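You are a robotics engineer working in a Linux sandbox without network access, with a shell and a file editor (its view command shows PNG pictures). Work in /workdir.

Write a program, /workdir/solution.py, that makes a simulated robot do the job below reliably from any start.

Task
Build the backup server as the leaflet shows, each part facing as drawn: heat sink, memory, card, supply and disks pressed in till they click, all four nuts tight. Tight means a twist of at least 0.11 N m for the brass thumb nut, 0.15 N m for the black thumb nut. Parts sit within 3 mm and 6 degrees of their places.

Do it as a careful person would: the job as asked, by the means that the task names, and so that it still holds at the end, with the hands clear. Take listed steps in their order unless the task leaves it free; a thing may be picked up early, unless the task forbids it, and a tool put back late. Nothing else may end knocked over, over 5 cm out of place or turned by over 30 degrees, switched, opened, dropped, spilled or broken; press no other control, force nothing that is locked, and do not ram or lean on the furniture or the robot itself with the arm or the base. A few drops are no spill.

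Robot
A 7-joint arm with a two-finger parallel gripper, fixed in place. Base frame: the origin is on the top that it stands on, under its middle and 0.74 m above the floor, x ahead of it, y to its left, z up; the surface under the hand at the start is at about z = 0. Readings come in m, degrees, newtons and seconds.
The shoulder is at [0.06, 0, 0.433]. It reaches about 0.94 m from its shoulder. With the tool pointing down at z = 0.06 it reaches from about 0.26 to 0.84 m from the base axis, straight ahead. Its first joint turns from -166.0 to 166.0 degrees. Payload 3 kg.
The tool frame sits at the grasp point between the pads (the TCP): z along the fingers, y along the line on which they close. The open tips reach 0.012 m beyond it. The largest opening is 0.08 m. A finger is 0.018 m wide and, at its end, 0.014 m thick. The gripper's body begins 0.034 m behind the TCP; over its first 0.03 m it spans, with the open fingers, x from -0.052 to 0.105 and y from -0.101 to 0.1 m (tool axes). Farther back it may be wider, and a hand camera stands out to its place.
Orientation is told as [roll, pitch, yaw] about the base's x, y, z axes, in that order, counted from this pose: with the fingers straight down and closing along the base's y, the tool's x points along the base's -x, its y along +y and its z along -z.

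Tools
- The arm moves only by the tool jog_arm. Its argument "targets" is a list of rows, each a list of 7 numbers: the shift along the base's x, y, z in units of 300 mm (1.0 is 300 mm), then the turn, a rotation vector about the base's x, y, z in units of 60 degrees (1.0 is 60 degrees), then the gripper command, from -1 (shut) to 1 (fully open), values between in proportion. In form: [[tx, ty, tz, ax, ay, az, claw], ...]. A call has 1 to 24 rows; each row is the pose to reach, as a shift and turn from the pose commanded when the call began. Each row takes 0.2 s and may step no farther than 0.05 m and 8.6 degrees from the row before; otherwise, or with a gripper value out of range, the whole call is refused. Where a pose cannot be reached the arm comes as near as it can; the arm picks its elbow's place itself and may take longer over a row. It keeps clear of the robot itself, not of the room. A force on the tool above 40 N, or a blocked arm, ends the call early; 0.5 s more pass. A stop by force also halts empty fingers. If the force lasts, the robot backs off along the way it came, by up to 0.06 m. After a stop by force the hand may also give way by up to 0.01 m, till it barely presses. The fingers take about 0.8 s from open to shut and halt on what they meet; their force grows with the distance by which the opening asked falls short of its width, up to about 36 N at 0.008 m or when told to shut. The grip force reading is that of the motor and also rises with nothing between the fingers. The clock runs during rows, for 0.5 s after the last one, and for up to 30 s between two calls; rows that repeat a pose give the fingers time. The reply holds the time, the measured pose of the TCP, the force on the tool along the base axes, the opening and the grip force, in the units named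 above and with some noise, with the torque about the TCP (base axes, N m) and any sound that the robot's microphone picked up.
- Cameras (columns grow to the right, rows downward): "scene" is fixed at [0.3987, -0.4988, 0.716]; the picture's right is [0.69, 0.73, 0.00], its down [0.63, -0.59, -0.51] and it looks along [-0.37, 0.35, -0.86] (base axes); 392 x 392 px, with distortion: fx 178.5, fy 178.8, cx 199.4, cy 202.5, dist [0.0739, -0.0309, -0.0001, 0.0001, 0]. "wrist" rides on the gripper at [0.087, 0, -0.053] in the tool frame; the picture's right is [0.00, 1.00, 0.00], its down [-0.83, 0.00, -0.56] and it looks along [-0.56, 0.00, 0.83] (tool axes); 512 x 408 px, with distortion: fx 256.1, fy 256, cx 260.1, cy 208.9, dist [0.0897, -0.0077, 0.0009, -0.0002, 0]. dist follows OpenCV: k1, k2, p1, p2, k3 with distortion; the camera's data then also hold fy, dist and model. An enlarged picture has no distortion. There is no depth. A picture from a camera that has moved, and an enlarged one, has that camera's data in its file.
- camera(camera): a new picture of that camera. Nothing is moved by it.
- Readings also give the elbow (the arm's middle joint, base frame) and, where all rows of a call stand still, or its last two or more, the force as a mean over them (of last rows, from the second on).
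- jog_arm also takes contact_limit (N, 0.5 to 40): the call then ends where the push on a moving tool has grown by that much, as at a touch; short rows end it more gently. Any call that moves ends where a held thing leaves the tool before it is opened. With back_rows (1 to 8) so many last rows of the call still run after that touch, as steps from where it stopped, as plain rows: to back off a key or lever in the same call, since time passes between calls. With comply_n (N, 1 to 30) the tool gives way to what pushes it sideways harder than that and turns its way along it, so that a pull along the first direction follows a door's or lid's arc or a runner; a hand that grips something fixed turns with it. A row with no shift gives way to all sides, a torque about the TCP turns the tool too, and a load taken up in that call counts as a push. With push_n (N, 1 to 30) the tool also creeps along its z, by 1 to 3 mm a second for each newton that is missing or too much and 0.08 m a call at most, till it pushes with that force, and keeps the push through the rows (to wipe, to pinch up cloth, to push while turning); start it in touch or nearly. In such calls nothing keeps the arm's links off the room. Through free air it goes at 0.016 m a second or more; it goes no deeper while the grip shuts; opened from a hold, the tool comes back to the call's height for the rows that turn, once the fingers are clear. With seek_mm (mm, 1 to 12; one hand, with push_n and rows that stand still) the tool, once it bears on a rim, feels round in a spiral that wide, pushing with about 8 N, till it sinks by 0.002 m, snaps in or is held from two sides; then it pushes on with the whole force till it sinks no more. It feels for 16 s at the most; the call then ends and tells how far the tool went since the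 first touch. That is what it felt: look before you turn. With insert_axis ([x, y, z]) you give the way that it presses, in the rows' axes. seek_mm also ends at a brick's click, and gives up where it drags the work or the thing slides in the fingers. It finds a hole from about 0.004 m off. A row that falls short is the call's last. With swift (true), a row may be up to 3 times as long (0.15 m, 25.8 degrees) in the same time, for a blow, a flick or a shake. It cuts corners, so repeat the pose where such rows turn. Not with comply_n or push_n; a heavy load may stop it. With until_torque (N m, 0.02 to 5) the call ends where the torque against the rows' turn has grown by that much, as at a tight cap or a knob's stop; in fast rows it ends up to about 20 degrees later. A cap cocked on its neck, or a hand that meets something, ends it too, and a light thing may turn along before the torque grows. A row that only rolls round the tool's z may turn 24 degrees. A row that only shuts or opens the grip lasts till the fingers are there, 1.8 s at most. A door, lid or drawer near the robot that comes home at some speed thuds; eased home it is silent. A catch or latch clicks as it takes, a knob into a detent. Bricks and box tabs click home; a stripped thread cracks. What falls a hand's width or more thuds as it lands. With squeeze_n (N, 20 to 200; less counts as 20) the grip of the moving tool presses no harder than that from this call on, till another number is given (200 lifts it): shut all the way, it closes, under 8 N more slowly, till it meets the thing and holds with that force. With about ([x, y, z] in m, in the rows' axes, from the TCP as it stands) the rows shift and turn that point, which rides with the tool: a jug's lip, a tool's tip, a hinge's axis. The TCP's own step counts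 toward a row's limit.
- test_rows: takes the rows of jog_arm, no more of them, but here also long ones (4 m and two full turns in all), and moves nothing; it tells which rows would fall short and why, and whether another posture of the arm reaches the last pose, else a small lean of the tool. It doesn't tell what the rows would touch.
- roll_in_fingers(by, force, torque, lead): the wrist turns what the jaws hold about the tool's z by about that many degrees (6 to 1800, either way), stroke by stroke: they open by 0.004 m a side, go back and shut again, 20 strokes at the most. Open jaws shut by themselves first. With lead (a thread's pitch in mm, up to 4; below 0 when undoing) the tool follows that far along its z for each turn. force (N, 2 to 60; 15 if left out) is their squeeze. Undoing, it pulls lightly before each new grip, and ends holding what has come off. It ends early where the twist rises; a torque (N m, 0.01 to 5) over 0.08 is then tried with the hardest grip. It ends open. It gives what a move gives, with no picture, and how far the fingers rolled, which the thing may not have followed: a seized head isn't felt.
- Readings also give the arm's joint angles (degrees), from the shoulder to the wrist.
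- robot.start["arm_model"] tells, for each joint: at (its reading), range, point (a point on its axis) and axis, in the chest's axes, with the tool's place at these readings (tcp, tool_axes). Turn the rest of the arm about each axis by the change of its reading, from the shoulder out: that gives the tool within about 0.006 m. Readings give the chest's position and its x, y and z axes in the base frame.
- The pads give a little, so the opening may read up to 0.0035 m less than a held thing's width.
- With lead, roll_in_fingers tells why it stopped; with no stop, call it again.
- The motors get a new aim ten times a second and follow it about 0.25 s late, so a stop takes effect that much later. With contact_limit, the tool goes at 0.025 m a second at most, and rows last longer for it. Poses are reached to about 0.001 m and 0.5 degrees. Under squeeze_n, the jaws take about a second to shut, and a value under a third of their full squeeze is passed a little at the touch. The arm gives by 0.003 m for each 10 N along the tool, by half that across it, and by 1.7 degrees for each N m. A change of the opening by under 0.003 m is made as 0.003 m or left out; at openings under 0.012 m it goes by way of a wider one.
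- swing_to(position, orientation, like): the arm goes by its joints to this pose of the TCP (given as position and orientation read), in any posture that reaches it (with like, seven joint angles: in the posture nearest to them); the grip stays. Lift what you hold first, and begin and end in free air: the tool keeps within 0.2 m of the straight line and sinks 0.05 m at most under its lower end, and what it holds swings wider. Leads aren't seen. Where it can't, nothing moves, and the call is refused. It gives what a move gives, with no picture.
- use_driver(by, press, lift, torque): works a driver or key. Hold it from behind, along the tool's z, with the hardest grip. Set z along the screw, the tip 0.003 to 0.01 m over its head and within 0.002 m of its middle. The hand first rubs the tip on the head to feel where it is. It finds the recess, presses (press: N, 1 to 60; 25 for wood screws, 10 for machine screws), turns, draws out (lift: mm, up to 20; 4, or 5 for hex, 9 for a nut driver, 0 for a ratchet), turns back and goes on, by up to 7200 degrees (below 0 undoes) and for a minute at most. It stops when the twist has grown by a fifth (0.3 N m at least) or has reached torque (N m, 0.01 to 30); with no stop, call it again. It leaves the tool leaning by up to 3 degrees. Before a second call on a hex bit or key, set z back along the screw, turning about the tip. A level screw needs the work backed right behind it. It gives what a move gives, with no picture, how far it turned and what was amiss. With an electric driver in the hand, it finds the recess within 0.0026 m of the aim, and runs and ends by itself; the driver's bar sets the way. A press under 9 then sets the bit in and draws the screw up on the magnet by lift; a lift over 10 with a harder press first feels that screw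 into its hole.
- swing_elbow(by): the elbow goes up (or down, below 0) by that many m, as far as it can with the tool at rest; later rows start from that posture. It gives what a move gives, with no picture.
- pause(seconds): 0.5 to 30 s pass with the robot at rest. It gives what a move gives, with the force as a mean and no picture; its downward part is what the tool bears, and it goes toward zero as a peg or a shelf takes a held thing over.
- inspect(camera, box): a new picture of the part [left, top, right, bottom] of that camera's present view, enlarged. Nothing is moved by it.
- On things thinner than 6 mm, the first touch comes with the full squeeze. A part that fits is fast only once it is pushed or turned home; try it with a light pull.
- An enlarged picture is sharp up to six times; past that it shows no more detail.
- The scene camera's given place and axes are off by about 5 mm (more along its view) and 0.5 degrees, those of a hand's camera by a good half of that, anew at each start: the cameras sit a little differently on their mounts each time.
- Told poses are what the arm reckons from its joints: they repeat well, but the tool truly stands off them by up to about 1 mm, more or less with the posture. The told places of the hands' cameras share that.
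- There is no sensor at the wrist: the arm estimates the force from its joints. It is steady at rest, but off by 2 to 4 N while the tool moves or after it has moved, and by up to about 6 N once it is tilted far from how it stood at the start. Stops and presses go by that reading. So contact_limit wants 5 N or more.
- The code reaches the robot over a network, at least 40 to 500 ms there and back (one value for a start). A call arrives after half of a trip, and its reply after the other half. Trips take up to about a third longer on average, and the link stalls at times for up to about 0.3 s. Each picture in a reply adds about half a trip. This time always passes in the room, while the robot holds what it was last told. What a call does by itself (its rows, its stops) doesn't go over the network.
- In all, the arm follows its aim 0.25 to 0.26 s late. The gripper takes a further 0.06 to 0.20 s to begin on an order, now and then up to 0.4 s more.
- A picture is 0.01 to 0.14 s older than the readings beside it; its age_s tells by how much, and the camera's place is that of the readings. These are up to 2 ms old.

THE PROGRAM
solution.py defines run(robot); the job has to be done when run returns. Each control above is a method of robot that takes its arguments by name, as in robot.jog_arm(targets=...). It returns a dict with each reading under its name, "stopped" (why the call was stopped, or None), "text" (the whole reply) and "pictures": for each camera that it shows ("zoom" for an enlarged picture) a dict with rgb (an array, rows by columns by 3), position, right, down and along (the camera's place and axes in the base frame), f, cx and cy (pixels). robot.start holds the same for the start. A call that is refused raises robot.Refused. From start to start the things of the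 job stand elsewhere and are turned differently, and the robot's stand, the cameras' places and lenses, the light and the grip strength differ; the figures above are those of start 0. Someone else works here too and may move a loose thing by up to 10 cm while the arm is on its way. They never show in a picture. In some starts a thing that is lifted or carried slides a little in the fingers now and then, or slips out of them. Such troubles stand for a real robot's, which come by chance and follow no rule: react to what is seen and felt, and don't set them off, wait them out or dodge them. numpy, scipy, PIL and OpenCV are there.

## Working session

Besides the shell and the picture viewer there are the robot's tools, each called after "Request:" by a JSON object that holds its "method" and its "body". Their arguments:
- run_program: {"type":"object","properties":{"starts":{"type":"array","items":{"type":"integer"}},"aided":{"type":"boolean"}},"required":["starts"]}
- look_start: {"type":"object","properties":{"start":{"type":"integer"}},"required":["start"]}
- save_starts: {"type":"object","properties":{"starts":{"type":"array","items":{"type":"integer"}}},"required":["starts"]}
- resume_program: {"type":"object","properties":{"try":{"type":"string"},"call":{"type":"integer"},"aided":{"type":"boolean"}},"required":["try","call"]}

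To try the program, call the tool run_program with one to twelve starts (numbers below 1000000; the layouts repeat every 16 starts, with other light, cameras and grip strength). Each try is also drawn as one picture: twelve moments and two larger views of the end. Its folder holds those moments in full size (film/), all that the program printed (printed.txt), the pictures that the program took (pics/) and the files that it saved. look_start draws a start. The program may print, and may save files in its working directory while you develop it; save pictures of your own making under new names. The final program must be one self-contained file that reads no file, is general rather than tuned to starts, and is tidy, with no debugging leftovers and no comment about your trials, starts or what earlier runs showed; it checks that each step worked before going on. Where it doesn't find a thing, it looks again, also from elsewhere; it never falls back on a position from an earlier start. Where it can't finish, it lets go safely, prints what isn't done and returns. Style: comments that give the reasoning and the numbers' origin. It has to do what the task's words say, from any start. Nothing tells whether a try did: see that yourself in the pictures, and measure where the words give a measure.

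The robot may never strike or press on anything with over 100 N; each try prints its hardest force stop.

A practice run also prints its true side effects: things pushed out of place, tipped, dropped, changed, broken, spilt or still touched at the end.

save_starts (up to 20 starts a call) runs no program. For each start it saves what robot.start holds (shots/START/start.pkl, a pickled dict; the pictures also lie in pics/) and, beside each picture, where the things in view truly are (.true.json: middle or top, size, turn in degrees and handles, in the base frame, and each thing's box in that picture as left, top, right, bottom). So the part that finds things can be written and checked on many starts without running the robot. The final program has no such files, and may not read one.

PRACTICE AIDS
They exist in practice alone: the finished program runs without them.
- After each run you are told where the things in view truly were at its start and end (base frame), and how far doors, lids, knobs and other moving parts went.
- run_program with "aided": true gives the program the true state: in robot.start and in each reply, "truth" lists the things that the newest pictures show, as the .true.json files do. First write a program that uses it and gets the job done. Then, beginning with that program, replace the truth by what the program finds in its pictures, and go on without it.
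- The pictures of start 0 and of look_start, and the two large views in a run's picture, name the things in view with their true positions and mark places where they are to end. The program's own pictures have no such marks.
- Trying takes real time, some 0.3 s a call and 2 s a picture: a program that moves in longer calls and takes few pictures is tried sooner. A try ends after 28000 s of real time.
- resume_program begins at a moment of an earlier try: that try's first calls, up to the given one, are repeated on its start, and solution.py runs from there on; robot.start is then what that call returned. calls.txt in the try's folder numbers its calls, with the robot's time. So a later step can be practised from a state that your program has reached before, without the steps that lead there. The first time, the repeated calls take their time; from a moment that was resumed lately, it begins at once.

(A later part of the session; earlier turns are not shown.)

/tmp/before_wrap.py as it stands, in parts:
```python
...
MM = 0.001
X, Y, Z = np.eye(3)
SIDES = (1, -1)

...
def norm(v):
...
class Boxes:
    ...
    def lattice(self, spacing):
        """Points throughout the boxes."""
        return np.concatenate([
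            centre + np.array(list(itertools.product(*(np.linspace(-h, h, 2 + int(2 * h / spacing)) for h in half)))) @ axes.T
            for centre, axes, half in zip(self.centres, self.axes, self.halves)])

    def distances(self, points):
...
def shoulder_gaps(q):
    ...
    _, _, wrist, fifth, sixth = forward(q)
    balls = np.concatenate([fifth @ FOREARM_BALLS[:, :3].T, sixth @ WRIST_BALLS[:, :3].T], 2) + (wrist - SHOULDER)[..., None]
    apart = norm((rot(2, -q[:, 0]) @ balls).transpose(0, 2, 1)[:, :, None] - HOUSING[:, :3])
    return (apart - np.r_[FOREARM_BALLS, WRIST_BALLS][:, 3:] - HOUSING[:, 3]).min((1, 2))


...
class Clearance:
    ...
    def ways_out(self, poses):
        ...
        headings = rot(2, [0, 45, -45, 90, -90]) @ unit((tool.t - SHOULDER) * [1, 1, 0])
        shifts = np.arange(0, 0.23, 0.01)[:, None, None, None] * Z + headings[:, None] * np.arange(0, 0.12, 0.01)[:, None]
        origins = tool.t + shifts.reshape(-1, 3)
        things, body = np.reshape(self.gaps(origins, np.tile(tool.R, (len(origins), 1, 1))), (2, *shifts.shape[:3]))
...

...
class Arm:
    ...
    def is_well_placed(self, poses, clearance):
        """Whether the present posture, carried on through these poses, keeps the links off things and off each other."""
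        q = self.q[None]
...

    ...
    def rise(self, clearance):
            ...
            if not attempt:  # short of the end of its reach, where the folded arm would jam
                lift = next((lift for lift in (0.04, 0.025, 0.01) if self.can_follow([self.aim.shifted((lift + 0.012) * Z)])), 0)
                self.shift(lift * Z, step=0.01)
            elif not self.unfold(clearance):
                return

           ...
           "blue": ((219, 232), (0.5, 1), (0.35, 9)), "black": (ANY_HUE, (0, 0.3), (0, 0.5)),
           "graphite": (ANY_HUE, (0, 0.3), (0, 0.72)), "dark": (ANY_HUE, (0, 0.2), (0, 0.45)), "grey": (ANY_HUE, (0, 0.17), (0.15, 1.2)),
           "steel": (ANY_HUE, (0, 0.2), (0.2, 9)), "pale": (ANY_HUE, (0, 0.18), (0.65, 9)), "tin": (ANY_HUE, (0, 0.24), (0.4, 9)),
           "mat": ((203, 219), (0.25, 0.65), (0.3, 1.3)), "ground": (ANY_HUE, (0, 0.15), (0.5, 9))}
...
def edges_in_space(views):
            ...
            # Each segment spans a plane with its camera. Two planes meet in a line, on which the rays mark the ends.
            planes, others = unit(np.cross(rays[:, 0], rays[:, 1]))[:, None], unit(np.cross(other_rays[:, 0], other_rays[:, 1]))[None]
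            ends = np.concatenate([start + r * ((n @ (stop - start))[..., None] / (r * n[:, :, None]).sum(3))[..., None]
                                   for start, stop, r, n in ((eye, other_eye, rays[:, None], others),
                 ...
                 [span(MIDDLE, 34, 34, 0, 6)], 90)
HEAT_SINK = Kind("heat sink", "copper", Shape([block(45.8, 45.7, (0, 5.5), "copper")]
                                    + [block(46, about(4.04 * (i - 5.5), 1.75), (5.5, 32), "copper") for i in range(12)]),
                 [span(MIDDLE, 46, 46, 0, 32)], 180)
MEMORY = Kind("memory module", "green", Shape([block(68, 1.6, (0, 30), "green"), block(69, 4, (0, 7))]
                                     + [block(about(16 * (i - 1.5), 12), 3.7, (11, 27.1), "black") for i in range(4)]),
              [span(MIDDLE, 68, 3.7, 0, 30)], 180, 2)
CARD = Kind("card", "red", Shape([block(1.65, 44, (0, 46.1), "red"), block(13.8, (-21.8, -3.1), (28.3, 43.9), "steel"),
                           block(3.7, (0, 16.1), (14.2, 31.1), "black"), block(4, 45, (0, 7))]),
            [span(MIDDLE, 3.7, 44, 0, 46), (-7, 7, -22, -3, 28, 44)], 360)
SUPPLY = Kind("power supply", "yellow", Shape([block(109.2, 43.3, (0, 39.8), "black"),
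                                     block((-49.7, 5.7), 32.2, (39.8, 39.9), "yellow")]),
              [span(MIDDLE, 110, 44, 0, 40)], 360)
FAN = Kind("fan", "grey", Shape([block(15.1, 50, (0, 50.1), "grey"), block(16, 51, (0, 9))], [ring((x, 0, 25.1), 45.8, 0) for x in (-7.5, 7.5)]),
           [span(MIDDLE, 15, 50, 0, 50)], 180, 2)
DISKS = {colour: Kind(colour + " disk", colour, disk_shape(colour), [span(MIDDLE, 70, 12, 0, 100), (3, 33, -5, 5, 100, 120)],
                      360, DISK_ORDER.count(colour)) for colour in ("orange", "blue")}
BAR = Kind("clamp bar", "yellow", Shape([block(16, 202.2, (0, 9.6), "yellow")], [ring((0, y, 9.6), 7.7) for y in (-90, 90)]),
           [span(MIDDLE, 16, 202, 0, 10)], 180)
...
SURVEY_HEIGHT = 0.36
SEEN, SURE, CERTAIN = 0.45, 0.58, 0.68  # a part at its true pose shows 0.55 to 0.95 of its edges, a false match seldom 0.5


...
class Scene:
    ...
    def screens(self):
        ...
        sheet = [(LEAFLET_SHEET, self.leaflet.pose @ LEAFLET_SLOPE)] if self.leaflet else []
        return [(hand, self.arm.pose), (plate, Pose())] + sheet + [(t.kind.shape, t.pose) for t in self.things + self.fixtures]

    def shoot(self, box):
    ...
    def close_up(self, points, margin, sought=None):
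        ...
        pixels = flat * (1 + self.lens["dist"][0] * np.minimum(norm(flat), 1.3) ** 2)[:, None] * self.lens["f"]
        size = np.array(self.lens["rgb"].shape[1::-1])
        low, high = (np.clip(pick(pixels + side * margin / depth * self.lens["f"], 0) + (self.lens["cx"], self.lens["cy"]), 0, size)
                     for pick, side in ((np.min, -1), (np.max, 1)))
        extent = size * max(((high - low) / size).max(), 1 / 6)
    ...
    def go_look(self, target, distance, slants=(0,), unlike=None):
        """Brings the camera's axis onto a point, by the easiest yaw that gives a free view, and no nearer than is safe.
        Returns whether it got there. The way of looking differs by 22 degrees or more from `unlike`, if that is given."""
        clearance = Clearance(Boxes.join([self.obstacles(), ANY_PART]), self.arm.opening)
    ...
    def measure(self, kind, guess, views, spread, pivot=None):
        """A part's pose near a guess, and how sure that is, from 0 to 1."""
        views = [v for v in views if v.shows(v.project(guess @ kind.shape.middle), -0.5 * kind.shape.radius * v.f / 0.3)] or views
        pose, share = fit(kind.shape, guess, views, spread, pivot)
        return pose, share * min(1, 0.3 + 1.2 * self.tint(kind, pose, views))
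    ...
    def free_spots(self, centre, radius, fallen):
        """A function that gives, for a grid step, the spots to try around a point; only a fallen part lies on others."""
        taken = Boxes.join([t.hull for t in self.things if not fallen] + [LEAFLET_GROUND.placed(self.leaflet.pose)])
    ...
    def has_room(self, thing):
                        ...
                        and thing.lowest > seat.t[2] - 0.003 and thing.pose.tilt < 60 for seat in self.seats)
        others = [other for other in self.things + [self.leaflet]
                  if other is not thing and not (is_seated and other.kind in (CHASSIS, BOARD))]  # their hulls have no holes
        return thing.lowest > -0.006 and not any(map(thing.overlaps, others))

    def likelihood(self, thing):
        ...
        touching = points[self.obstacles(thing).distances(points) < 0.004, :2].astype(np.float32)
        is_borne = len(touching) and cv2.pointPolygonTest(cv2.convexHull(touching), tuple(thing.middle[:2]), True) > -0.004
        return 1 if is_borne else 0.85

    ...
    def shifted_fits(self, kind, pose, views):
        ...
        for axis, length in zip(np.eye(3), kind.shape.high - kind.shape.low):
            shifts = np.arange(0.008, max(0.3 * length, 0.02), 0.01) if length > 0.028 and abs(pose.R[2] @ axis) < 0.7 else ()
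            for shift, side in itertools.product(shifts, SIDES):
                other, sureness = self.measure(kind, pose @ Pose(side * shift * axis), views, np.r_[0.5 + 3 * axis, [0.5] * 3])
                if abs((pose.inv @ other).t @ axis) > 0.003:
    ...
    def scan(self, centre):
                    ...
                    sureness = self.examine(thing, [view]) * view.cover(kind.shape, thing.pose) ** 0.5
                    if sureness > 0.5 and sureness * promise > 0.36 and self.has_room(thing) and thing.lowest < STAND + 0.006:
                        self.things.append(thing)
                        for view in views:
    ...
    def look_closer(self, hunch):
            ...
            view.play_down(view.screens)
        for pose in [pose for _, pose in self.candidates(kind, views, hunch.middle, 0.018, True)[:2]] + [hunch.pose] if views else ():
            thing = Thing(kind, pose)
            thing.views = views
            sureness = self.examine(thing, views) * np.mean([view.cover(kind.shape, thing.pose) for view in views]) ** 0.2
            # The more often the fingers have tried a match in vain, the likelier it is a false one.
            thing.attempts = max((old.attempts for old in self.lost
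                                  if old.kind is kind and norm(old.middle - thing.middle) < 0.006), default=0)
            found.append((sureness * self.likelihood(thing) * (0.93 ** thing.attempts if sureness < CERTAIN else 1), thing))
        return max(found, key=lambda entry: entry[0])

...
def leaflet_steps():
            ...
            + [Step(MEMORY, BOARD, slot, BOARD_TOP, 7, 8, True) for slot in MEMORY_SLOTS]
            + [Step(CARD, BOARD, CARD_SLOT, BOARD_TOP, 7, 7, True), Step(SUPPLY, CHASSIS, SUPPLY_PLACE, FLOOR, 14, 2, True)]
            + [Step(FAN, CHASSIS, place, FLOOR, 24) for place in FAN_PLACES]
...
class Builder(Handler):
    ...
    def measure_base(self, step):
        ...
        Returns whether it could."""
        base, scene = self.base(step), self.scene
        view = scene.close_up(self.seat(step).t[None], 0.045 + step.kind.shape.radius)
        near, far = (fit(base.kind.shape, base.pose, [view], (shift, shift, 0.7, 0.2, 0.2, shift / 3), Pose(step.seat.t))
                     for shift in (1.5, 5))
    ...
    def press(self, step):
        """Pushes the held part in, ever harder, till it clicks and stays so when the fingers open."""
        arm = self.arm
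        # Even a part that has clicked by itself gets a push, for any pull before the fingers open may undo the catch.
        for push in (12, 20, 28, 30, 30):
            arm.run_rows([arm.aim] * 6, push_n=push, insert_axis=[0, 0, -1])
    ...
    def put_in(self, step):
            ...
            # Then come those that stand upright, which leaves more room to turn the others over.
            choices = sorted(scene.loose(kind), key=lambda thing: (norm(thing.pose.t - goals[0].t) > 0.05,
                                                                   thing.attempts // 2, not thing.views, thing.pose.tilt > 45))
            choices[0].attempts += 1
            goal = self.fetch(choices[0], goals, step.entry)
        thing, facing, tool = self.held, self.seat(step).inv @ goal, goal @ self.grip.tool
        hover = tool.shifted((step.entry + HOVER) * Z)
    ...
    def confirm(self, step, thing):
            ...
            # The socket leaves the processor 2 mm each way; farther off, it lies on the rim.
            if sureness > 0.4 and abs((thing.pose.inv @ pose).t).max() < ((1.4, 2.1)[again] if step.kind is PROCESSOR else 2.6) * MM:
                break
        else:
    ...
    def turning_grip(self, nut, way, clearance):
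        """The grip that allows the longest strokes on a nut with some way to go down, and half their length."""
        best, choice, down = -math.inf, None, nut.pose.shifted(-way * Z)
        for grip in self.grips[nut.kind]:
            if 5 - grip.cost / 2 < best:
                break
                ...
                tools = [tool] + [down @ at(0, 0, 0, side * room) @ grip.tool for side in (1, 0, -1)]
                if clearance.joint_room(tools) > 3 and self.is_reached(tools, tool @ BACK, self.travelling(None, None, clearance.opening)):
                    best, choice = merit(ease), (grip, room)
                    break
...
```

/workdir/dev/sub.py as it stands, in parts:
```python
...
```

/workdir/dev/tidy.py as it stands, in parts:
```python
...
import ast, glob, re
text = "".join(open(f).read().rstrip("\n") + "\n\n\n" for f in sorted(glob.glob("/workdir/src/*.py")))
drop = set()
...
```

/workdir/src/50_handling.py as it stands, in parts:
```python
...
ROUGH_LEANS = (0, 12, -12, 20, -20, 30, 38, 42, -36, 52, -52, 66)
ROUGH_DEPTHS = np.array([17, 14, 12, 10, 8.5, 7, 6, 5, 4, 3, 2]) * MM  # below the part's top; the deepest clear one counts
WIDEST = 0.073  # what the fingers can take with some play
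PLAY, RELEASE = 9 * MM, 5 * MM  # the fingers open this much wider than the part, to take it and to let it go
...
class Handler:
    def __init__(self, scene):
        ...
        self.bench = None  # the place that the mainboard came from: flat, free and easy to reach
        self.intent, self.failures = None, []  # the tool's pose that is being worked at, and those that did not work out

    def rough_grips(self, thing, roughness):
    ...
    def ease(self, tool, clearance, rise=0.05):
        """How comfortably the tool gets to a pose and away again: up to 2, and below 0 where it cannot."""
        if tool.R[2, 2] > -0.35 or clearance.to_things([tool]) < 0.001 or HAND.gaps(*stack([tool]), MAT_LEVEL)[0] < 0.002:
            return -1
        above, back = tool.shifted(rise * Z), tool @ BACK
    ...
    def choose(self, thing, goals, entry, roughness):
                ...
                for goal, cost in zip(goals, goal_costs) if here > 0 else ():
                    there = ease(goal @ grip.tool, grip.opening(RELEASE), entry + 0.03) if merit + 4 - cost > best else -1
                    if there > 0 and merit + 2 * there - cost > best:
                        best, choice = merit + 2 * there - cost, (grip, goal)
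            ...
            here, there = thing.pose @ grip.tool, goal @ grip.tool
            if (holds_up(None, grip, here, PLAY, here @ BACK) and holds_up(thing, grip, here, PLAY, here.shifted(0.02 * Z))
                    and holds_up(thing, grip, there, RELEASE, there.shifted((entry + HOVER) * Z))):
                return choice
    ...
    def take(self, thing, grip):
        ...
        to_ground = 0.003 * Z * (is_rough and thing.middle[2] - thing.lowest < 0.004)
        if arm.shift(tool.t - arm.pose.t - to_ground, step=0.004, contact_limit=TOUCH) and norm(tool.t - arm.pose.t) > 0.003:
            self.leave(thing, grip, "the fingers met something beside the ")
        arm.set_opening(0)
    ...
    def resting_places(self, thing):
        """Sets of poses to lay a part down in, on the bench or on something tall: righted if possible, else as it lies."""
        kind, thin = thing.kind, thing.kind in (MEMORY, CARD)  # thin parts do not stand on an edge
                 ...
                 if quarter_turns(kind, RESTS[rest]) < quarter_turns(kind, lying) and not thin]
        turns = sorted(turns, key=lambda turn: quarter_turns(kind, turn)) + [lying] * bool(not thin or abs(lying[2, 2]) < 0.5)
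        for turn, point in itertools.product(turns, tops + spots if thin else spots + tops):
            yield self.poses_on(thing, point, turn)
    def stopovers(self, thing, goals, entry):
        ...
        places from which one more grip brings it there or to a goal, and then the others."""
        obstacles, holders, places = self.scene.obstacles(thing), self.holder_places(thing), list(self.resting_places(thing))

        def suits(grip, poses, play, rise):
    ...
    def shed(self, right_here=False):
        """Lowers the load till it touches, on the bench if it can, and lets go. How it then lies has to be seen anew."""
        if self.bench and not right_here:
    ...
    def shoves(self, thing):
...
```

```bash
cd /workdir && cp -r src /tmp/src_before_wrap && cat > /tmp/wrap.py <<'EOF'
exec(open('/workdir/dev/sub.py').read())
import glob
def brk(*marks):
    """each mark is 'before|after': break the line there, aligned with the enclosing bracket"""
    for mark in marks:
        a,b=mark.split('|')
        hits=[f for f in glob.glob('/workdir/src/*.py') if a+' '+b in open(f).read()]
        assert len(hits)==1,(mark,hits)
        s=open(hits[0]).read(); assert s.count(a+' '+b)==1,mark
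        i=s.index(a+' '+b)+len(a); depth=0; j=i
        while depth>=0:
            j-=1; depth+=(s[j] in ')]}')-(s[j] in '([{')
        assert i-j<600,mark
        col=j-s.rfind('\n',0,j)
        open(hits[0],'w').write(s[:i]+'\n'+' '*col+s[i+1:])
brk('(0, 35, -35, 70, -70),|(0.04, 0, 0.08',
    'Pose(reply["position"],|Rotation',
    'FULL_OPENING - 1)]|for p, opening',
    'orientation=orientation.tolist(),|like=',
    '* n).sum(1)|for _, _, n, _',
    '5.5, "brass"),|[span', 
    'block(16, 51, (0, 9))],|[ring',
    '(0, 9.6), "yellow")],|[ring',
    '6.6, "graphite"),|[span',
    'frame(402, (95, 182), 0),|frame((-122',
    'Kind("leaflet", "pale",|Shape',
    '.placed(LEAFLET_SLOPE),|Boxes.of',
    '.placed(at(0, 0, 0, a))|for a in',
    '[TABLE, self.leaflet.hull]|+ [t.hull',
    '*((corner + 1) * half)])|for corner',
    'tilt - slant)|for slant in',
    'Pose(side * shift * axis), views,|np.r_',
    '(level - flat.lowest) / sight[2]),|views, spread',
    'look_from_two_sides(hunch.middle, 0.22,|lambda',
    'random.uniform(-60, 68),|random.uniform(-0.45',
    'if other.kind is holder|for pose in alike',
    'rise) > 1.3|for pose in poses',
    'RELEASE, 0.03 + depth)|for poses, depth',
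    )
sub('src/10_geometry.py',
("X, Y, Z = np.eye(3)\n","X, Z = np.eye(3)[[0, 2]]\n"),
("""        return np.concatenate([
            centre + np.array(list(itertools.product(*(np.linspace(-h, h, 2 + int(2 * h / spacing)) for h in half)))) @ axes.T
            for centre, axes, half in zip(self.centres, self.axes, self.halves)])
""","""        points = []
        for centre, axes, half in zip(self.centres, self.axes, self.halves):
            marks = [np.linspace(-h, h, 2 + int(2 * h / spacing)) for h in half]
            points.append(centre + np.array(list(itertools.product(*marks))) @ axes.T)
        return np.concatenate(points)
"""))
sub('src/20_arm.py',
("""sixth @ WRIST_BALLS[:, :3].T], 2) + (wrist - SHOULDER)[..., None]
""","""sixth @ WRIST_BALLS[:, :3].T], 2)
    balls += (wrist - SHOULDER)[..., None]
"""),
("""        shifts = np.arange(0, 0.23, 0.01)[:, None, None, None] * Z + headings[:, None] * np.arange(0, 0.12, 0.01)[:, None]
""","""        shifts = (np.arange(0, 0.23, 0.01)[:, None, None, None] * Z
                  + headings[:, None] * np.arange(0, 0.12, 0.01)[:, None])
"""),
("Whether the present posture, carried on through these poses, keeps the links off things and off each other.","Whether the present posture, carried on through these poses, keeps the links clear."),
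("""                lift = next((lift for lift in (0.04, 0.025, 0.01) if self.can_follow([self.aim.shifted((lift + 0.012) * Z)])), 0)
                self.shift(lift * Z, step=0.01)
""","""                lifts = (up for up in (0.04, 0.025, 0.01) if self.can_follow([self.aim.shifted((up + 0.012) * Z)]))
                self.shift(next(lifts, 0) * Z, step=0.01)
"""))
sub('src/30_vision.py',
("""(0, 0.45)), "grey": (ANY_HUE, (0, 0.17), (0.15, 1.2)),
           "steel": (ANY_HUE, (0, 0.2), (0.2, 9)), "pale\"""","""(0, 0.45)),
           "grey": (ANY_HUE, (0, 0.17), (0.15, 1.2)), "steel": (ANY_HUE, (0, 0.2), (0.2, 9)),
           "pale\""""),
("""            planes, others = unit(np.cross(rays[:, 0], rays[:, 1]))[:, None], unit(np.cross(other_rays[:, 0], other_rays[:, 1]))[None]
""","""            planes = unit(np.cross(rays[:, 0], rays[:, 1]))[:, None]
            others = unit(np.cross(other_rays[:, 0], other_rays[:, 1]))[None]
"""))
between('src/40_parts.py','HEAT_SINK = Kind(','FAN = Kind(','''HEAT_SINK = Kind("heat sink", "copper",
                 Shape([block(45.8, 45.7, (0, 5.5), "copper")]
                       + [block(46, about(4.04 * (i - 5.5), 1.75), (5.5, 32), "copper") for i in range(12)]),
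                 [span(MIDDLE, 46, 46, 0, 32)], 180)
MEMORY = Kind("memory module", "green",
              Shape([block(68, 1.6, (0, 30), "green"), block(69, 4, (0, 7))]
                    + [block(about(16 * (i - 1.5), 12), 3.7, (11, 27.1), "black") for i in range(4)]),
              [span(MIDDLE, 68, 3.7, 0, 30)], 180, 2)
CARD = Kind("card", "red",
            Shape([block(1.65, 44, (0, 46.1), "red"), block(13.8, (-21.8, -3.1), (28.3, 43.9), "steel"),
                   block(3.7, (0, 16.1), (14.2, 31.1), "black"), block(4, 45, (0, 7))]),
            [span(MIDDLE, 3.7, 44, 0, 46), (-7, 7, -22, -3, 28, 44)], 360)
SUPPLY = Kind("power supply", "yellow",
              Shape([block(109.2, 43.3, (0, 39.8), "black"), block((-49.7, 5.7), 32.2, (39.8, 39.9), "yellow")]),
              [span(MIDDLE, 110, 44, 0, 40)], 360)
''')
sub('src/40_parts.py',
("""disk_shape(colour), [span(MIDDLE, 70, 12, 0, 100), (3, 33, -5, 5, 100, 120)],
                      360,""","""disk_shape(colour),
                      [span(MIDDLE, 70, 12, 0, 100), (3, 33, -5, 5, 100, 120)], 360,"""),
("""DISK_ORDER.count(colour)) for colour in""","""DISK_ORDER.count(colour))
         for colour in"""))
sub('src/45_scene.py',
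("""SEEN, SURE, CERTAIN = 0.45, 0.58, 0.68  # a part at its true pose shows 0.55 to 0.95 of its edges, a false match seldom 0.5
""","""# A part at its true pose shows 0.55 to 0.95 of its edges, a false match seldom 0.5.
SEEN, SURE, CERTAIN = 0.45, 0.58, 0.68
"""),
("""        return [(hand, self.arm.pose), (plate, Pose())] + sheet + [(t.kind.shape, t.pose) for t in self.things + self.fixtures]
""","""        things = [(thing.kind.shape, thing.pose) for thing in self.things + self.fixtures]
        return [(hand, self.arm.pose), (plate, Pose())] + sheet + things
"""),
("""        size = np.array(self.lens["rgb"].shape[1::-1])
        low, high = (np.clip(pick(pixels + side * margin / depth * self.lens["f"], 0) + (self.lens["cx"], self.lens["cy"]), 0, size)
""","""        size, centre = np.array(self.lens["rgb"].shape[1::-1]), (self.lens["cx"], self.lens["cy"])
        low, high = (np.clip(pick(pixels + side * margin / depth * self.lens["f"], 0) + centre, 0, size)
"""),
("Returns whether it got there. The way of looking differs by 22 degrees or more from `unlike`, if that is given.","Returns whether it got there. With `unlike`, the way of looking differs from that by 22 degrees or more."),
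("""        views = [v for v in views if v.shows(v.project(guess @ kind.shape.middle), -0.5 * kind.shape.radius * v.f / 0.3)] or views
""","""        middle = guess @ kind.shape.middle
        views = [v for v in views if v.shows(v.project(middle), -0.5 * kind.shape.radius * v.f / 0.3)] or views
"""),
("A function that gives, for a grid step, the spots to try around a point; only a fallen part lies on others.","A function from a grid step to the spots to try around a point; only a fallen part lies on others."),
("""        others = [other for other in self.things + [self.leaflet]
                  if other is not thing and not (is_seated and other.kind in (CHASSIS, BOARD))]  # their hulls have no holes
""","""        # The hulls of the chassis and the board have no holes for the seats.
        others = [other for other in self.things + [self.leaflet]
                  if other is not thing and not (is_seated and other.kind in (CHASSIS, BOARD))]
"""),
("""        is_borne = len(touching) and cv2.pointPolygonTest(cv2.convexHull(touching), tuple(thing.middle[:2]), True) > -0.004
""","""        middle = tuple(thing.middle[:2])
        is_borne = len(touching) and cv2.pointPolygonTest(cv2.convexHull(touching), middle, True) > -0.004
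"""),
("""            shifts = np.arange(0.008, max(0.3 * length, 0.02), 0.01) if length > 0.028 and abs(pose.R[2] @ axis) < 0.7 else ()
            for shift, side in itertools.product(shifts, SIDES):
""","""            if length <= 0.028 or abs(pose.R[2] @ axis) >= 0.7:
                continue
            for shift, side in itertools.product(np.arange(0.008, max(0.3 * length, 0.02), 0.01), SIDES):
"""),
("""                    if sureness > 0.5 and sureness * promise > 0.36 and self.has_room(thing) and thing.lowest < STAND + 0.006:
""","""                    if (sureness > 0.5 and sureness * promise > 0.36 and self.has_room(thing)
                            and thing.lowest < STAND + 0.006):
"""),
("""        for pose in [pose for _, pose in self.candidates(kind, views, hunch.middle, 0.018, True)[:2]] + [hunch.pose] if views else ():
""","""        guesses = self.candidates(kind, views, hunch.middle, 0.018, True)[:2] + [(0, hunch.pose)] if views else []
        for _, pose in guesses:
"""),
("""            sureness = self.examine(thing, views) * np.mean([view.cover(kind.shape, thing.pose) for view in views]) ** 0.2
""","""            sureness = self.examine(thing, views)
            sureness *= np.mean([view.cover(kind.shape, thing.pose) for view in views]) ** 0.2
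"""),
("""            found.append((sureness * self.likelihood(thing) * (0.93 ** thing.attempts if sureness < CERTAIN else 1), thing))
""","""            credit = 0.93 ** thing.attempts if sureness < CERTAIN else 1
            found.append((sureness * self.likelihood(thing) * credit, thing))
"""))
sub('src/50_handling.py',
("""ROUGH_DEPTHS = np.array([17, 14, 12, 10, 8.5, 7, 6, 5, 4, 3, 2]) * MM  # below the part's top; the deepest clear one counts
""","""ROUGH_DEPTHS = np.array([17, 14, 12, 10, 8.5, 7, 6, 5, 4, 3, 2]) * MM  # below the part's top, best first
"""),
("""        self.intent, self.failures = None, []  # the tool's pose that is being worked at, and those that did not work out
""","""        self.intent, self.failures = None, []  # the tool's pose that is being worked at, and those that failed
"""),
("""        if tool.R[2, 2] > -0.35 or clearance.to_things([tool]) < 0.001 or HAND.gaps(*stack([tool]), MAT_LEVEL)[0] < 0.002:
""","""        if (tool.R[2, 2] > -0.35 or clearance.to_things([tool]) < 0.001
                or HAND.gaps(*stack([tool]), MAT_LEVEL)[0] < 0.002):
"""),
("""                    there = ease(goal @ grip.tool, grip.opening(RELEASE), entry + 0.03) if merit + 4 - cost > best else -1
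""","""                    may_win = merit + 4 - cost > best
                    there = ease(goal @ grip.tool, grip.opening(RELEASE), entry + 0.03) if may_win else -1
"""),
("""here @ BACK) and holds_up(thing""","""here @ BACK)
                    and holds_up(thing"""),
("""        if arm.shift(tool.t - arm.pose.t - to_ground, step=0.004, contact_limit=TOUCH) and norm(tool.t - arm.pose.t) > 0.003:
""","""        touched = arm.shift(tool.t - arm.pose.t - to_ground, step=0.004, contact_limit=TOUCH)
        if touched and norm(tool.t - arm.pose.t) > 0.003:
"""),
("Sets of poses to lay a part down in, on the bench or on something tall: righted if possible, else as it lies.","Sets of poses to lay a part down in, on the bench or on something tall: first righted, then as it lies."),
("""        turns = sorted(turns, key=lambda turn: quarter_turns(kind, turn)) + [lying] * bool(not thin or abs(lying[2, 2]) < 0.5)
""","""        turns.sort(key=lambda turn: quarter_turns(kind, turn))
        if not thin or abs(lying[2, 2]) < 0.5:
            turns.append(lying)
"""),
("""        obstacles, holders, places = self.scene.obstacles(thing), self.holder_places(thing), list(self.resting_places(thing))
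""","""        obstacles = self.scene.obstacles(thing)
        holders, places = self.holder_places(thing), list(self.resting_places(thing))
"""),
("Lowers the load till it touches, on the bench if it can, and lets go. How it then lies has to be seen anew.","Lowers the load till it touches, on the bench if it can, and lets go. It then has to be found anew."),
("Ways to move a part with the shut fingers, most useful first: the tool's point, its way and if it is on top.","Ways to move a part with the shut fingers, best first: the tool's point, its way and if it is on top."),
("""        arm, everything, others = self.arm, Clearance(self.scene.obstacles(), 0), Clearance(self.scene.obstacles(thing), 0)
""","""        arm = self.arm
        everything, others = Clearance(self.scene.obstacles(), 0), Clearance(self.scene.obstacles(thing), 0)
"""))
sub('src/60_building.py',
("""7, 7, True), Step(SUPPLY""","""7, 7, True)]
            + [Step(SUPPLY"""),
("""        base, scene = self.base(step), self.scene
""","""        base, scene, pivot = self.base(step), self.scene, Pose(step.seat.t)
"""),
("""shift / 3), Pose(step.seat.t))""","""shift / 3), pivot)"""),
("""            choices = sorted(scene.loose(kind), key=lambda thing: (norm(thing.pose.t - goals[0].t) > 0.05,
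                                                                   thing.attempts // 2, not thing.views, thing.pose.tilt > 45))
            choices[0].attempts += 1
            goal = self.fetch(choices[0], goals, step.entry)
""","""            chosen = min(scene.loose(kind), key=lambda thing: (
                norm(thing.pose.t - goals[0].t) > 0.05, thing.attempts // 2, not thing.views, thing.pose.tilt > 45))
            chosen.attempts += 1
            goal = self.fetch(chosen, goals, step.entry)
"""),
("""            if sureness > 0.4 and abs((thing.pose.inv @ pose).t).max() < ((1.4, 2.1)[again] if step.kind is PROCESSOR else 2.6) * MM:
""","""            allowed = (2.1 if again else 1.4) if step.kind is PROCESSOR else 2.6
            if sureness > 0.4 and abs((thing.pose.inv @ pose).t).max() < allowed * MM:
"""),
("""                if clearance.joint_room(tools) > 3 and self.is_reached(tools, tool @ BACK, self.travelling(None, None, clearance.opening)):
""","""                if clearance.joint_room(tools) > 3 and self.is_reached(tools, tool @ BACK, on_the_way):
"""),
("""        best, choice, down = -math.inf, None, nut.pose.shifted(-way * Z)
""","""        best, choice, down = -math.inf, None, nut.pose.shifted(-way * Z)
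        on_the_way = self.travelling(None, None, clearance.opening)
"""))
s=open('/workdir/src/10_geometry.py').read()
open('/workdir/src/10_geometry.py','w').write('''"""Builds the backup server as its leaflet shows.

The wrist camera finds the chassis and every part by fitting drawings of them to the edges in its pictures. Each part is
gripped so that the hand also has room at its seat, measured again in the fingers, lined up over the freshly measured
seat, and then lowered, pressed till it clicks, or screwed down. Each step is checked by touch, sound and sight, and is
tried again after trouble; a part that was moved or has slipped is searched for.
"""
'''+s)
EOF
python3 /tmp/wrap.py && python3 dev/tidy.py && python3 dev/lint.py solution.py | grep -v ^unused; grep -n '.\{121,\}' solution.py; python3 - <<'EOF'
import ast,difflib
a,b=(ast.unparse(ast.parse(open(f).read())).split('\n') for f in ('/tmp/before_wrap.py','/workdir/solution.py'))
for l in difflib.unified_diff(a,b,lineterm='',n=0):
    if not l.startswith('@@') and '"""' not in l: print(l[0]+l[1:].strip()[:170])
EOF
```

```text
2718 lines; 1 too long
1875:        skews = [0 * Z] + [angle * Z for angle in (15, -15, 30, -30) if not is_round] + [-roll * X] * (3 < abs(roll) < 25)
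---
+++
+
+The wrist camera finds the chassis and every part by fitting drawings of them to the edges in its pictures. Each part is
+gripped so that the hand also has room at its seat, measured again in the fingers, lined up over the freshly measured
+seat, and then lowered, pressed till it clicks, or screwed down. Each step is checked by touch, sound and sight, and is
+tried again after trouble; a part that was moved or has slipped is searched for.
-X, Y, Z = np.eye(3)
+X, Z = np.eye(3)[[0, 2]]
-return np.concatenate([centre + np.array(list(itertools.product(*(np.linspace(-h, h, 2 + int(2 * h / spacing)) for h in half)))) @ axes.T for centre, axes, half in zip(se
+points = []
+for centre, axes, half in zip(self.centres, self.axes, self.halves):
+marks = [np.linspace(-h, h, 2 + int(2 * h / spacing)) for h in half]
+points.append(centre + np.array(list(itertools.product(*marks))) @ axes.T)
+return np.concatenate(points)
-balls = np.concatenate([fifth @ FOREARM_BALLS[:, :3].T, sixth @ WRIST_BALLS[:, :3].T], 2) + (wrist - SHOULDER)[..., None]
+balls = np.concatenate([fifth @ FOREARM_BALLS[:, :3].T, sixth @ WRIST_BALLS[:, :3].T], 2)
+balls += (wrist - SHOULDER)[..., None]
-lift = next((lift for lift in (0.04, 0.025, 0.01) if self.can_follow([self.aim.shifted((lift + 0.012) * Z)])), 0)
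-self.shift(lift * Z, step=0.01)
+lifts = (up for up in (0.04, 0.025, 0.01) if self.can_follow([self.aim.shifted((up + 0.012) * Z)]))
+self.shift(next(lifts, 0) * Z, step=0.01)
-planes, others = (unit(np.cross(rays[:, 0], rays[:, 1]))[:, None], unit(np.cross(other_rays[:, 0], other_rays[:, 1]))[None])
+planes = unit(np.cross(rays[:, 0], rays[:, 1]))[:, None]
+others = unit(np.cross(other_rays[:, 0], other_rays[:, 1]))[None]
-return [(hand, self.arm.pose), (plate, Pose())] + sheet + [(t.kind.shape, t.pose) for t in self.things + self.fixtures]
+things = [(thing.kind.shape, thing.pose) for thing in self.things + self.fixtures]
+return [(hand, self.arm.pose), (plate, Pose())] + sheet + things
-size = np.array(self.lens['rgb'].shape[1::-1])
-low, high = (np.clip(pick(pixels + side * margin / depth * self.lens['f'], 0) + (self.lens['cx'], self.lens['cy']), 0, size) for pick, side in ((np.min, -1), (np.max, 1))
+size, centre = (np.array(self.lens['rgb'].shape[1::-1]), (self.lens['cx'], self.lens['cy']))
+low, high = (np.clip(pick(pixels + side * margin / depth * self.lens['f'], 0) + centre, 0, size) for pick, side in ((np.min, -1), (np.max, 1)))
-views = [v for v in views if v.shows(v.project(guess @ kind.shape.middle), -0.5 * kind.shape.radius * v.f / 0.3)] or views
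+middle = guess @ kind.shape.middle
+views = [v for v in views if v.shows(v.project(middle), -0.5 * kind.shape.radius * v.f / 0.3)] or views
-is_borne = len(touching) and cv2.pointPolygonTest(cv2.convexHull(touching), tuple(thing.middle[:2]), True) > -0.004
+middle = tuple(thing.middle[:2])
+is_borne = len(touching) and cv2.pointPolygonTest(cv2.convexHull(touching), middle, True) > -0.004
-shifts = np.arange(0.008, max(0.3 * length, 0.02), 0.01) if length > 0.028 and abs(pose.R[2] @ axis) < 0.7 else ()
-for shift, side in itertools.product(shifts, SIDES):
+if length <= 0.028 or abs(pose.R[2] @ axis) >= 0.7:
+continue
+for shift, side in itertools.product(np.arange(0.008, max(0.3 * length, 0.02), 0.01), SIDES):
-for pose in [pose for _, pose in self.candidates(kind, views, hunch.middle, 0.018, True)[:2]] + [hunch.pose] if views else ():
+guesses = self.candidates(kind, views, hunch.middle, 0.018, True)[:2] + [(0, hunch.pose)] if views else []
+for _, pose in guesses:
-sureness = self.examine(thing, views) * np.mean([view.cover(kind.shape, thing.pose) for view in views]) ** 0.2
+sureness = self.examine(thing, views)
+sureness *= np.mean([view.cover(kind.shape, thing.pose) for view in views]) ** 0.2
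-found.append((sureness * self.likelihood(thing) * (0.93 ** thing.attempts if sureness < CERTAIN else 1), thing))
+credit = 0.93 ** thing.attempts if sureness < CERTAIN else 1
+found.append((sureness * self.likelihood(thing) * credit, thing))
-there = ease(goal @ grip.tool, grip.opening(RELEASE), entry + 0.03) if merit + 4 - cost > best else -1
+may_win = merit + 4 - cost > best
+there = ease(goal @ grip.tool, grip.opening(RELEASE), entry + 0.03) if may_win else -1
-if arm.shift(tool.t - arm.pose.t - to_ground, step=0.004, contact_limit=TOUCH) and norm(tool.t - arm.pose.t) > 0.003:
+touched = arm.shift(tool.t - arm.pose.t - to_ground, step=0.004, contact_limit=TOUCH)
+if touched and norm(tool.t - arm.pose.t) > 0.003:
-turns = sorted(turns, key=lambda turn: quarter_turns(kind, turn)) + [lying] * bool(not thin or abs(lying[2, 2]) < 0.5)
+turns.sort(key=lambda turn: quarter_turns(kind, turn))
+if not thin or abs(lying[2, 2]) < 0.5:
+turns.append(lying)
-obstacles, holders, places = (self.scene.obstacles(thing), self.holder_places(thing), list(self.resting_places(thing)))
+obstacles = self.scene.obstacles(thing)
+holders, places = (self.holder_places(thing), list(self.resting_places(thing)))
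-arm, everything, others = (self.arm, Clearance(self.scene.obstacles(), 0), Clearance(self.scene.obstacles(thing), 0))
+arm = self.arm
+everything, others = (Clearance(self.scene.obstacles(), 0), Clearance(self.scene.obstacles(thing), 0))
-return [Step(BOARD, CHASSIS, BOARD_PLACE, STANDOFF, 15)] + [Step(BRASS_NUT, BOARD, hole, BOARD_TOP, 12, 5) for hole in HOLES] + [Step(PROCESSOR, BOARD, SOCKET, BOARD_TOP,
+return [Step(BOARD, CHASSIS, BOARD_PLACE, STANDOFF, 15)] + [Step(BRASS_NUT, BOARD, hole, BOARD_TOP, 12, 5) for hole in HOLES] + [Step(PROCESSOR, BOARD, SOCKET, BOARD_TOP,
-base, scene = (self.base(step), self.scene)
+base, scene, pivot = (self.base(step), self.scene, Pose(step.seat.t))
-near, far = (fit(base.kind.shape, base.pose, [view], (shift, shift, 0.7, 0.2, 0.2, shift / 3), Pose(step.seat.t)) for shift in (1.5, 5))
+near, far = (fit(base.kind.shape, base.pose, [view], (shift, shift, 0.7, 0.2, 0.2, shift / 3), pivot) for shift in (1.5, 5))
-choices = sorted(scene.loose(kind), key=lambda thing: (norm(thing.pose.t - goals[0].t) > 0.05, thing.attempts // 2, not thing.views, thing.pose.tilt > 45))
-choices[0].attempts += 1
-goal = self.fetch(choices[0], goals, step.entry)
+chosen = min(scene.loose(kind), key=lambda thing: (norm(thing.pose.t - goals[0].t) > 0.05, thing.attempts // 2, not thing.views, thing.pose.tilt > 45))
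+chosen.attempts += 1
+goal = self.fetch(chosen, goals, step.entry)
-if sureness > 0.4 and abs((thing.pose.inv @ pose).t).max() < ((1.4, 2.1)[again] if step.kind is PROCESSOR else 2.6) * MM:
+allowed = (2.1 if again else 1.4) if step.kind is PROCESSOR else 2.6
+if sureness > 0.4 and abs((thing.pose.inv @ pose).t).max() < allowed * MM:
+on_the_way = self.travelling(None, None, clearance.opening)
-if clearance.joint_room(tools) > 3 and self.is_reached(tools, tool @ BACK, self.travelling(None, None, clearance.opening)):
+if clearance.joint_room(tools) > 3 and self.is_reached(tools, tool @ BACK, on_the_way):
```

```bash
cd /workdir && export OPENBLAS_NUM_THREADS=1 && python3 - <<'EOF'
exec(open('/workdir/dev/sub.py').read())
sub('src/50_handling.py',("""if not is_round] + [-roll * X] * (3 < abs(roll) < 25)
""","""if not is_round]
        if 3 < abs(roll) < 25:
            skews.append(-roll * X)
"""))
EOF
python3 dev/tidy.py && python3 dev/lint.py solution.py | grep -v ^unused; timeout 500 python3 dev/t_smoke.py 2>&1 | tail -12 | cut -c1-160; head -12 dev/t_thin.py | cut -c1-200; rm -rf src_043; cp -r src src_043
```

```text
2720 lines; 0 too long
  load v100 0.52 [ 1.865  0.286 -0.768] [-0.186 -0.107  0.235]
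  depth -1.88 1.20
=> [ 0.318  0.25  -1.836]
  load v104 0.63 [1.044 0.156 0.637] [-0.383 -0.828 -0.004]
  depth -1.00 1.32
=> [0.23  0.16  0.048]
  load v071 0.63 [ 0.079 -0.55   0.227] [ 0.289 -0.043 -0.361]
  depth -0.07 1.35
=> [ 0.021 -0.551  0.182]
  load v125 0.63 [-0.145 -0.245 -0.219] [0.125 0.081 0.142]
  depth -0.26 0.85
=> [-0.143 -0.037 -0.371]
exec(open('/workdir/dev/t_rough.py').read().split("if __name__")[0])
cases=eval(sys.argv[1])
for run in sys.argv[2:]:
    rnd=np.random.default_rng(int(run[-2:]))
    for i,rest in cases:
        s,b,step,t=stage(run,i); home=t.middle[:2]; seat=b.seat(step).t[:2]
        for _ in range(80):
            drop(s,t,home+(seat-home)*rnd.uniform(0,1)+rnd.normal(0,0.04,2),rest,rnd.uniform(0,360))
            if t.lowest<0.02 and t.hull.gaps(np.zeros((1,3)),np.eye(3)[None],Boxes.of([(-300,145,-130,215,0,101)]))[0]>0: break
        m=(t.middle/MM).round(); t0=time.time(); print(run[-2:],t.kind.name,rest,m,*plan(s,b,step,t),round(time.time()-t0),flush=True)
```

```bash
cd /workdir && export OPENBLAS_NUM_THREADS=1 && cat > /tmp/t.py <<'EOF'
exec(open('/workdir/dev/lib.py').read())
_calls=[0]
s=load_state('042_start65','2'); b=Builder(s); s.arm.can_reach=lambda *a:True
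st=eval(open('/workdir/runs/042_start65/cp_2.txt').read()); b.bench=Pose(*st['bench'])
for kind in (PROCESSOR,MEMORY,BLACK_NUT):
    t=s.loose(kind)[0]; print(kind.name,[len(p) for p in b.resting_places(t)], s.likelihood(t), len(b.shoves(t)))
step=b.steps[3]; t=s.loose(PROCESSOR)[0]; goals=alike(PROCESSOR,b.seat(step))
print(b.choose(t,goals,step.entry,FINE), [len(p) for p,_ in b.stopovers(t,goals,step.entry)])
nut=next(t for t in s.things if t.kind is BRASS_NUT); nut.pose=Pose(nut.pose.t,rot(2,nut.pose.yaw))
print(b.turning_grip(nut,0.005,Clearance(s.obstacles(nut),0.025)))
v=loadv('/workdir/runs/042_start65/v060.pkl'); s.go_look=lambda *a:True; s.close_up=lambda *a:v; s.find_again=lambda k,seats:print(k.name,len(seats))
for i in (3,5,11,12): b.find_part(b.steps[i])
s.lens=dict(st['lens']); s.lens['rgb']=np.zeros(st['lens']['rgb'],np.uint8); s.shoot=lambda box:(print(box),v)[1]; s.arm.pose=v.tool
Scene.close_up(s,v.tool.t[None],0.02); print(len(s.screens()))
EOF
timeout 500 python3 /tmp/t.py 2>&1 | cut -c1-200; (cd /tmp; python3 /workdir/solution.py && echo ok)
```

```text
processor [24, 24, 24] 1 186
memory module [] 1 207
black thumb nut [24, 24, 24] 1 174
choose processor 3.99 cost 0.00 width 33.80 lean 0 yaw -177 371
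(<__main__.Grip object at 0x7fde78f8db70>, <__main__.Pose object at 0x7fde78b432f0>) [4, 24, 24, 24, 24, 24, 24]
turning 4.29 cost 0.00 lean 0 yaw -178 room 30
(<__main__.Grip object at 0x7fde78edd860>, np.int64(30))
  base v060 0.76 0.76 [-0.248  0.345 -0.436] [-0.177 -0.325  0.089]
processor 1
  base v060 0.77 0.77 [0.096 0.008 0.245] [-0.051 -0.077  0.011]
memory module 2
  base v060 0.71 0.72 [2.196 0.081 2.246] [ 0.41   0.01  -0.177]
blue disk 6
  base v060 0.71 0.72 [ 0.848 -0.045  0.86 ] [-0.034  0.075  0.036]
orange disk 6
[np.float64(188.6599841582888), np.float64(269.883304387055), np.float64(319.19259487359955), np.float64(373.90147855081824)]
38
ok
```

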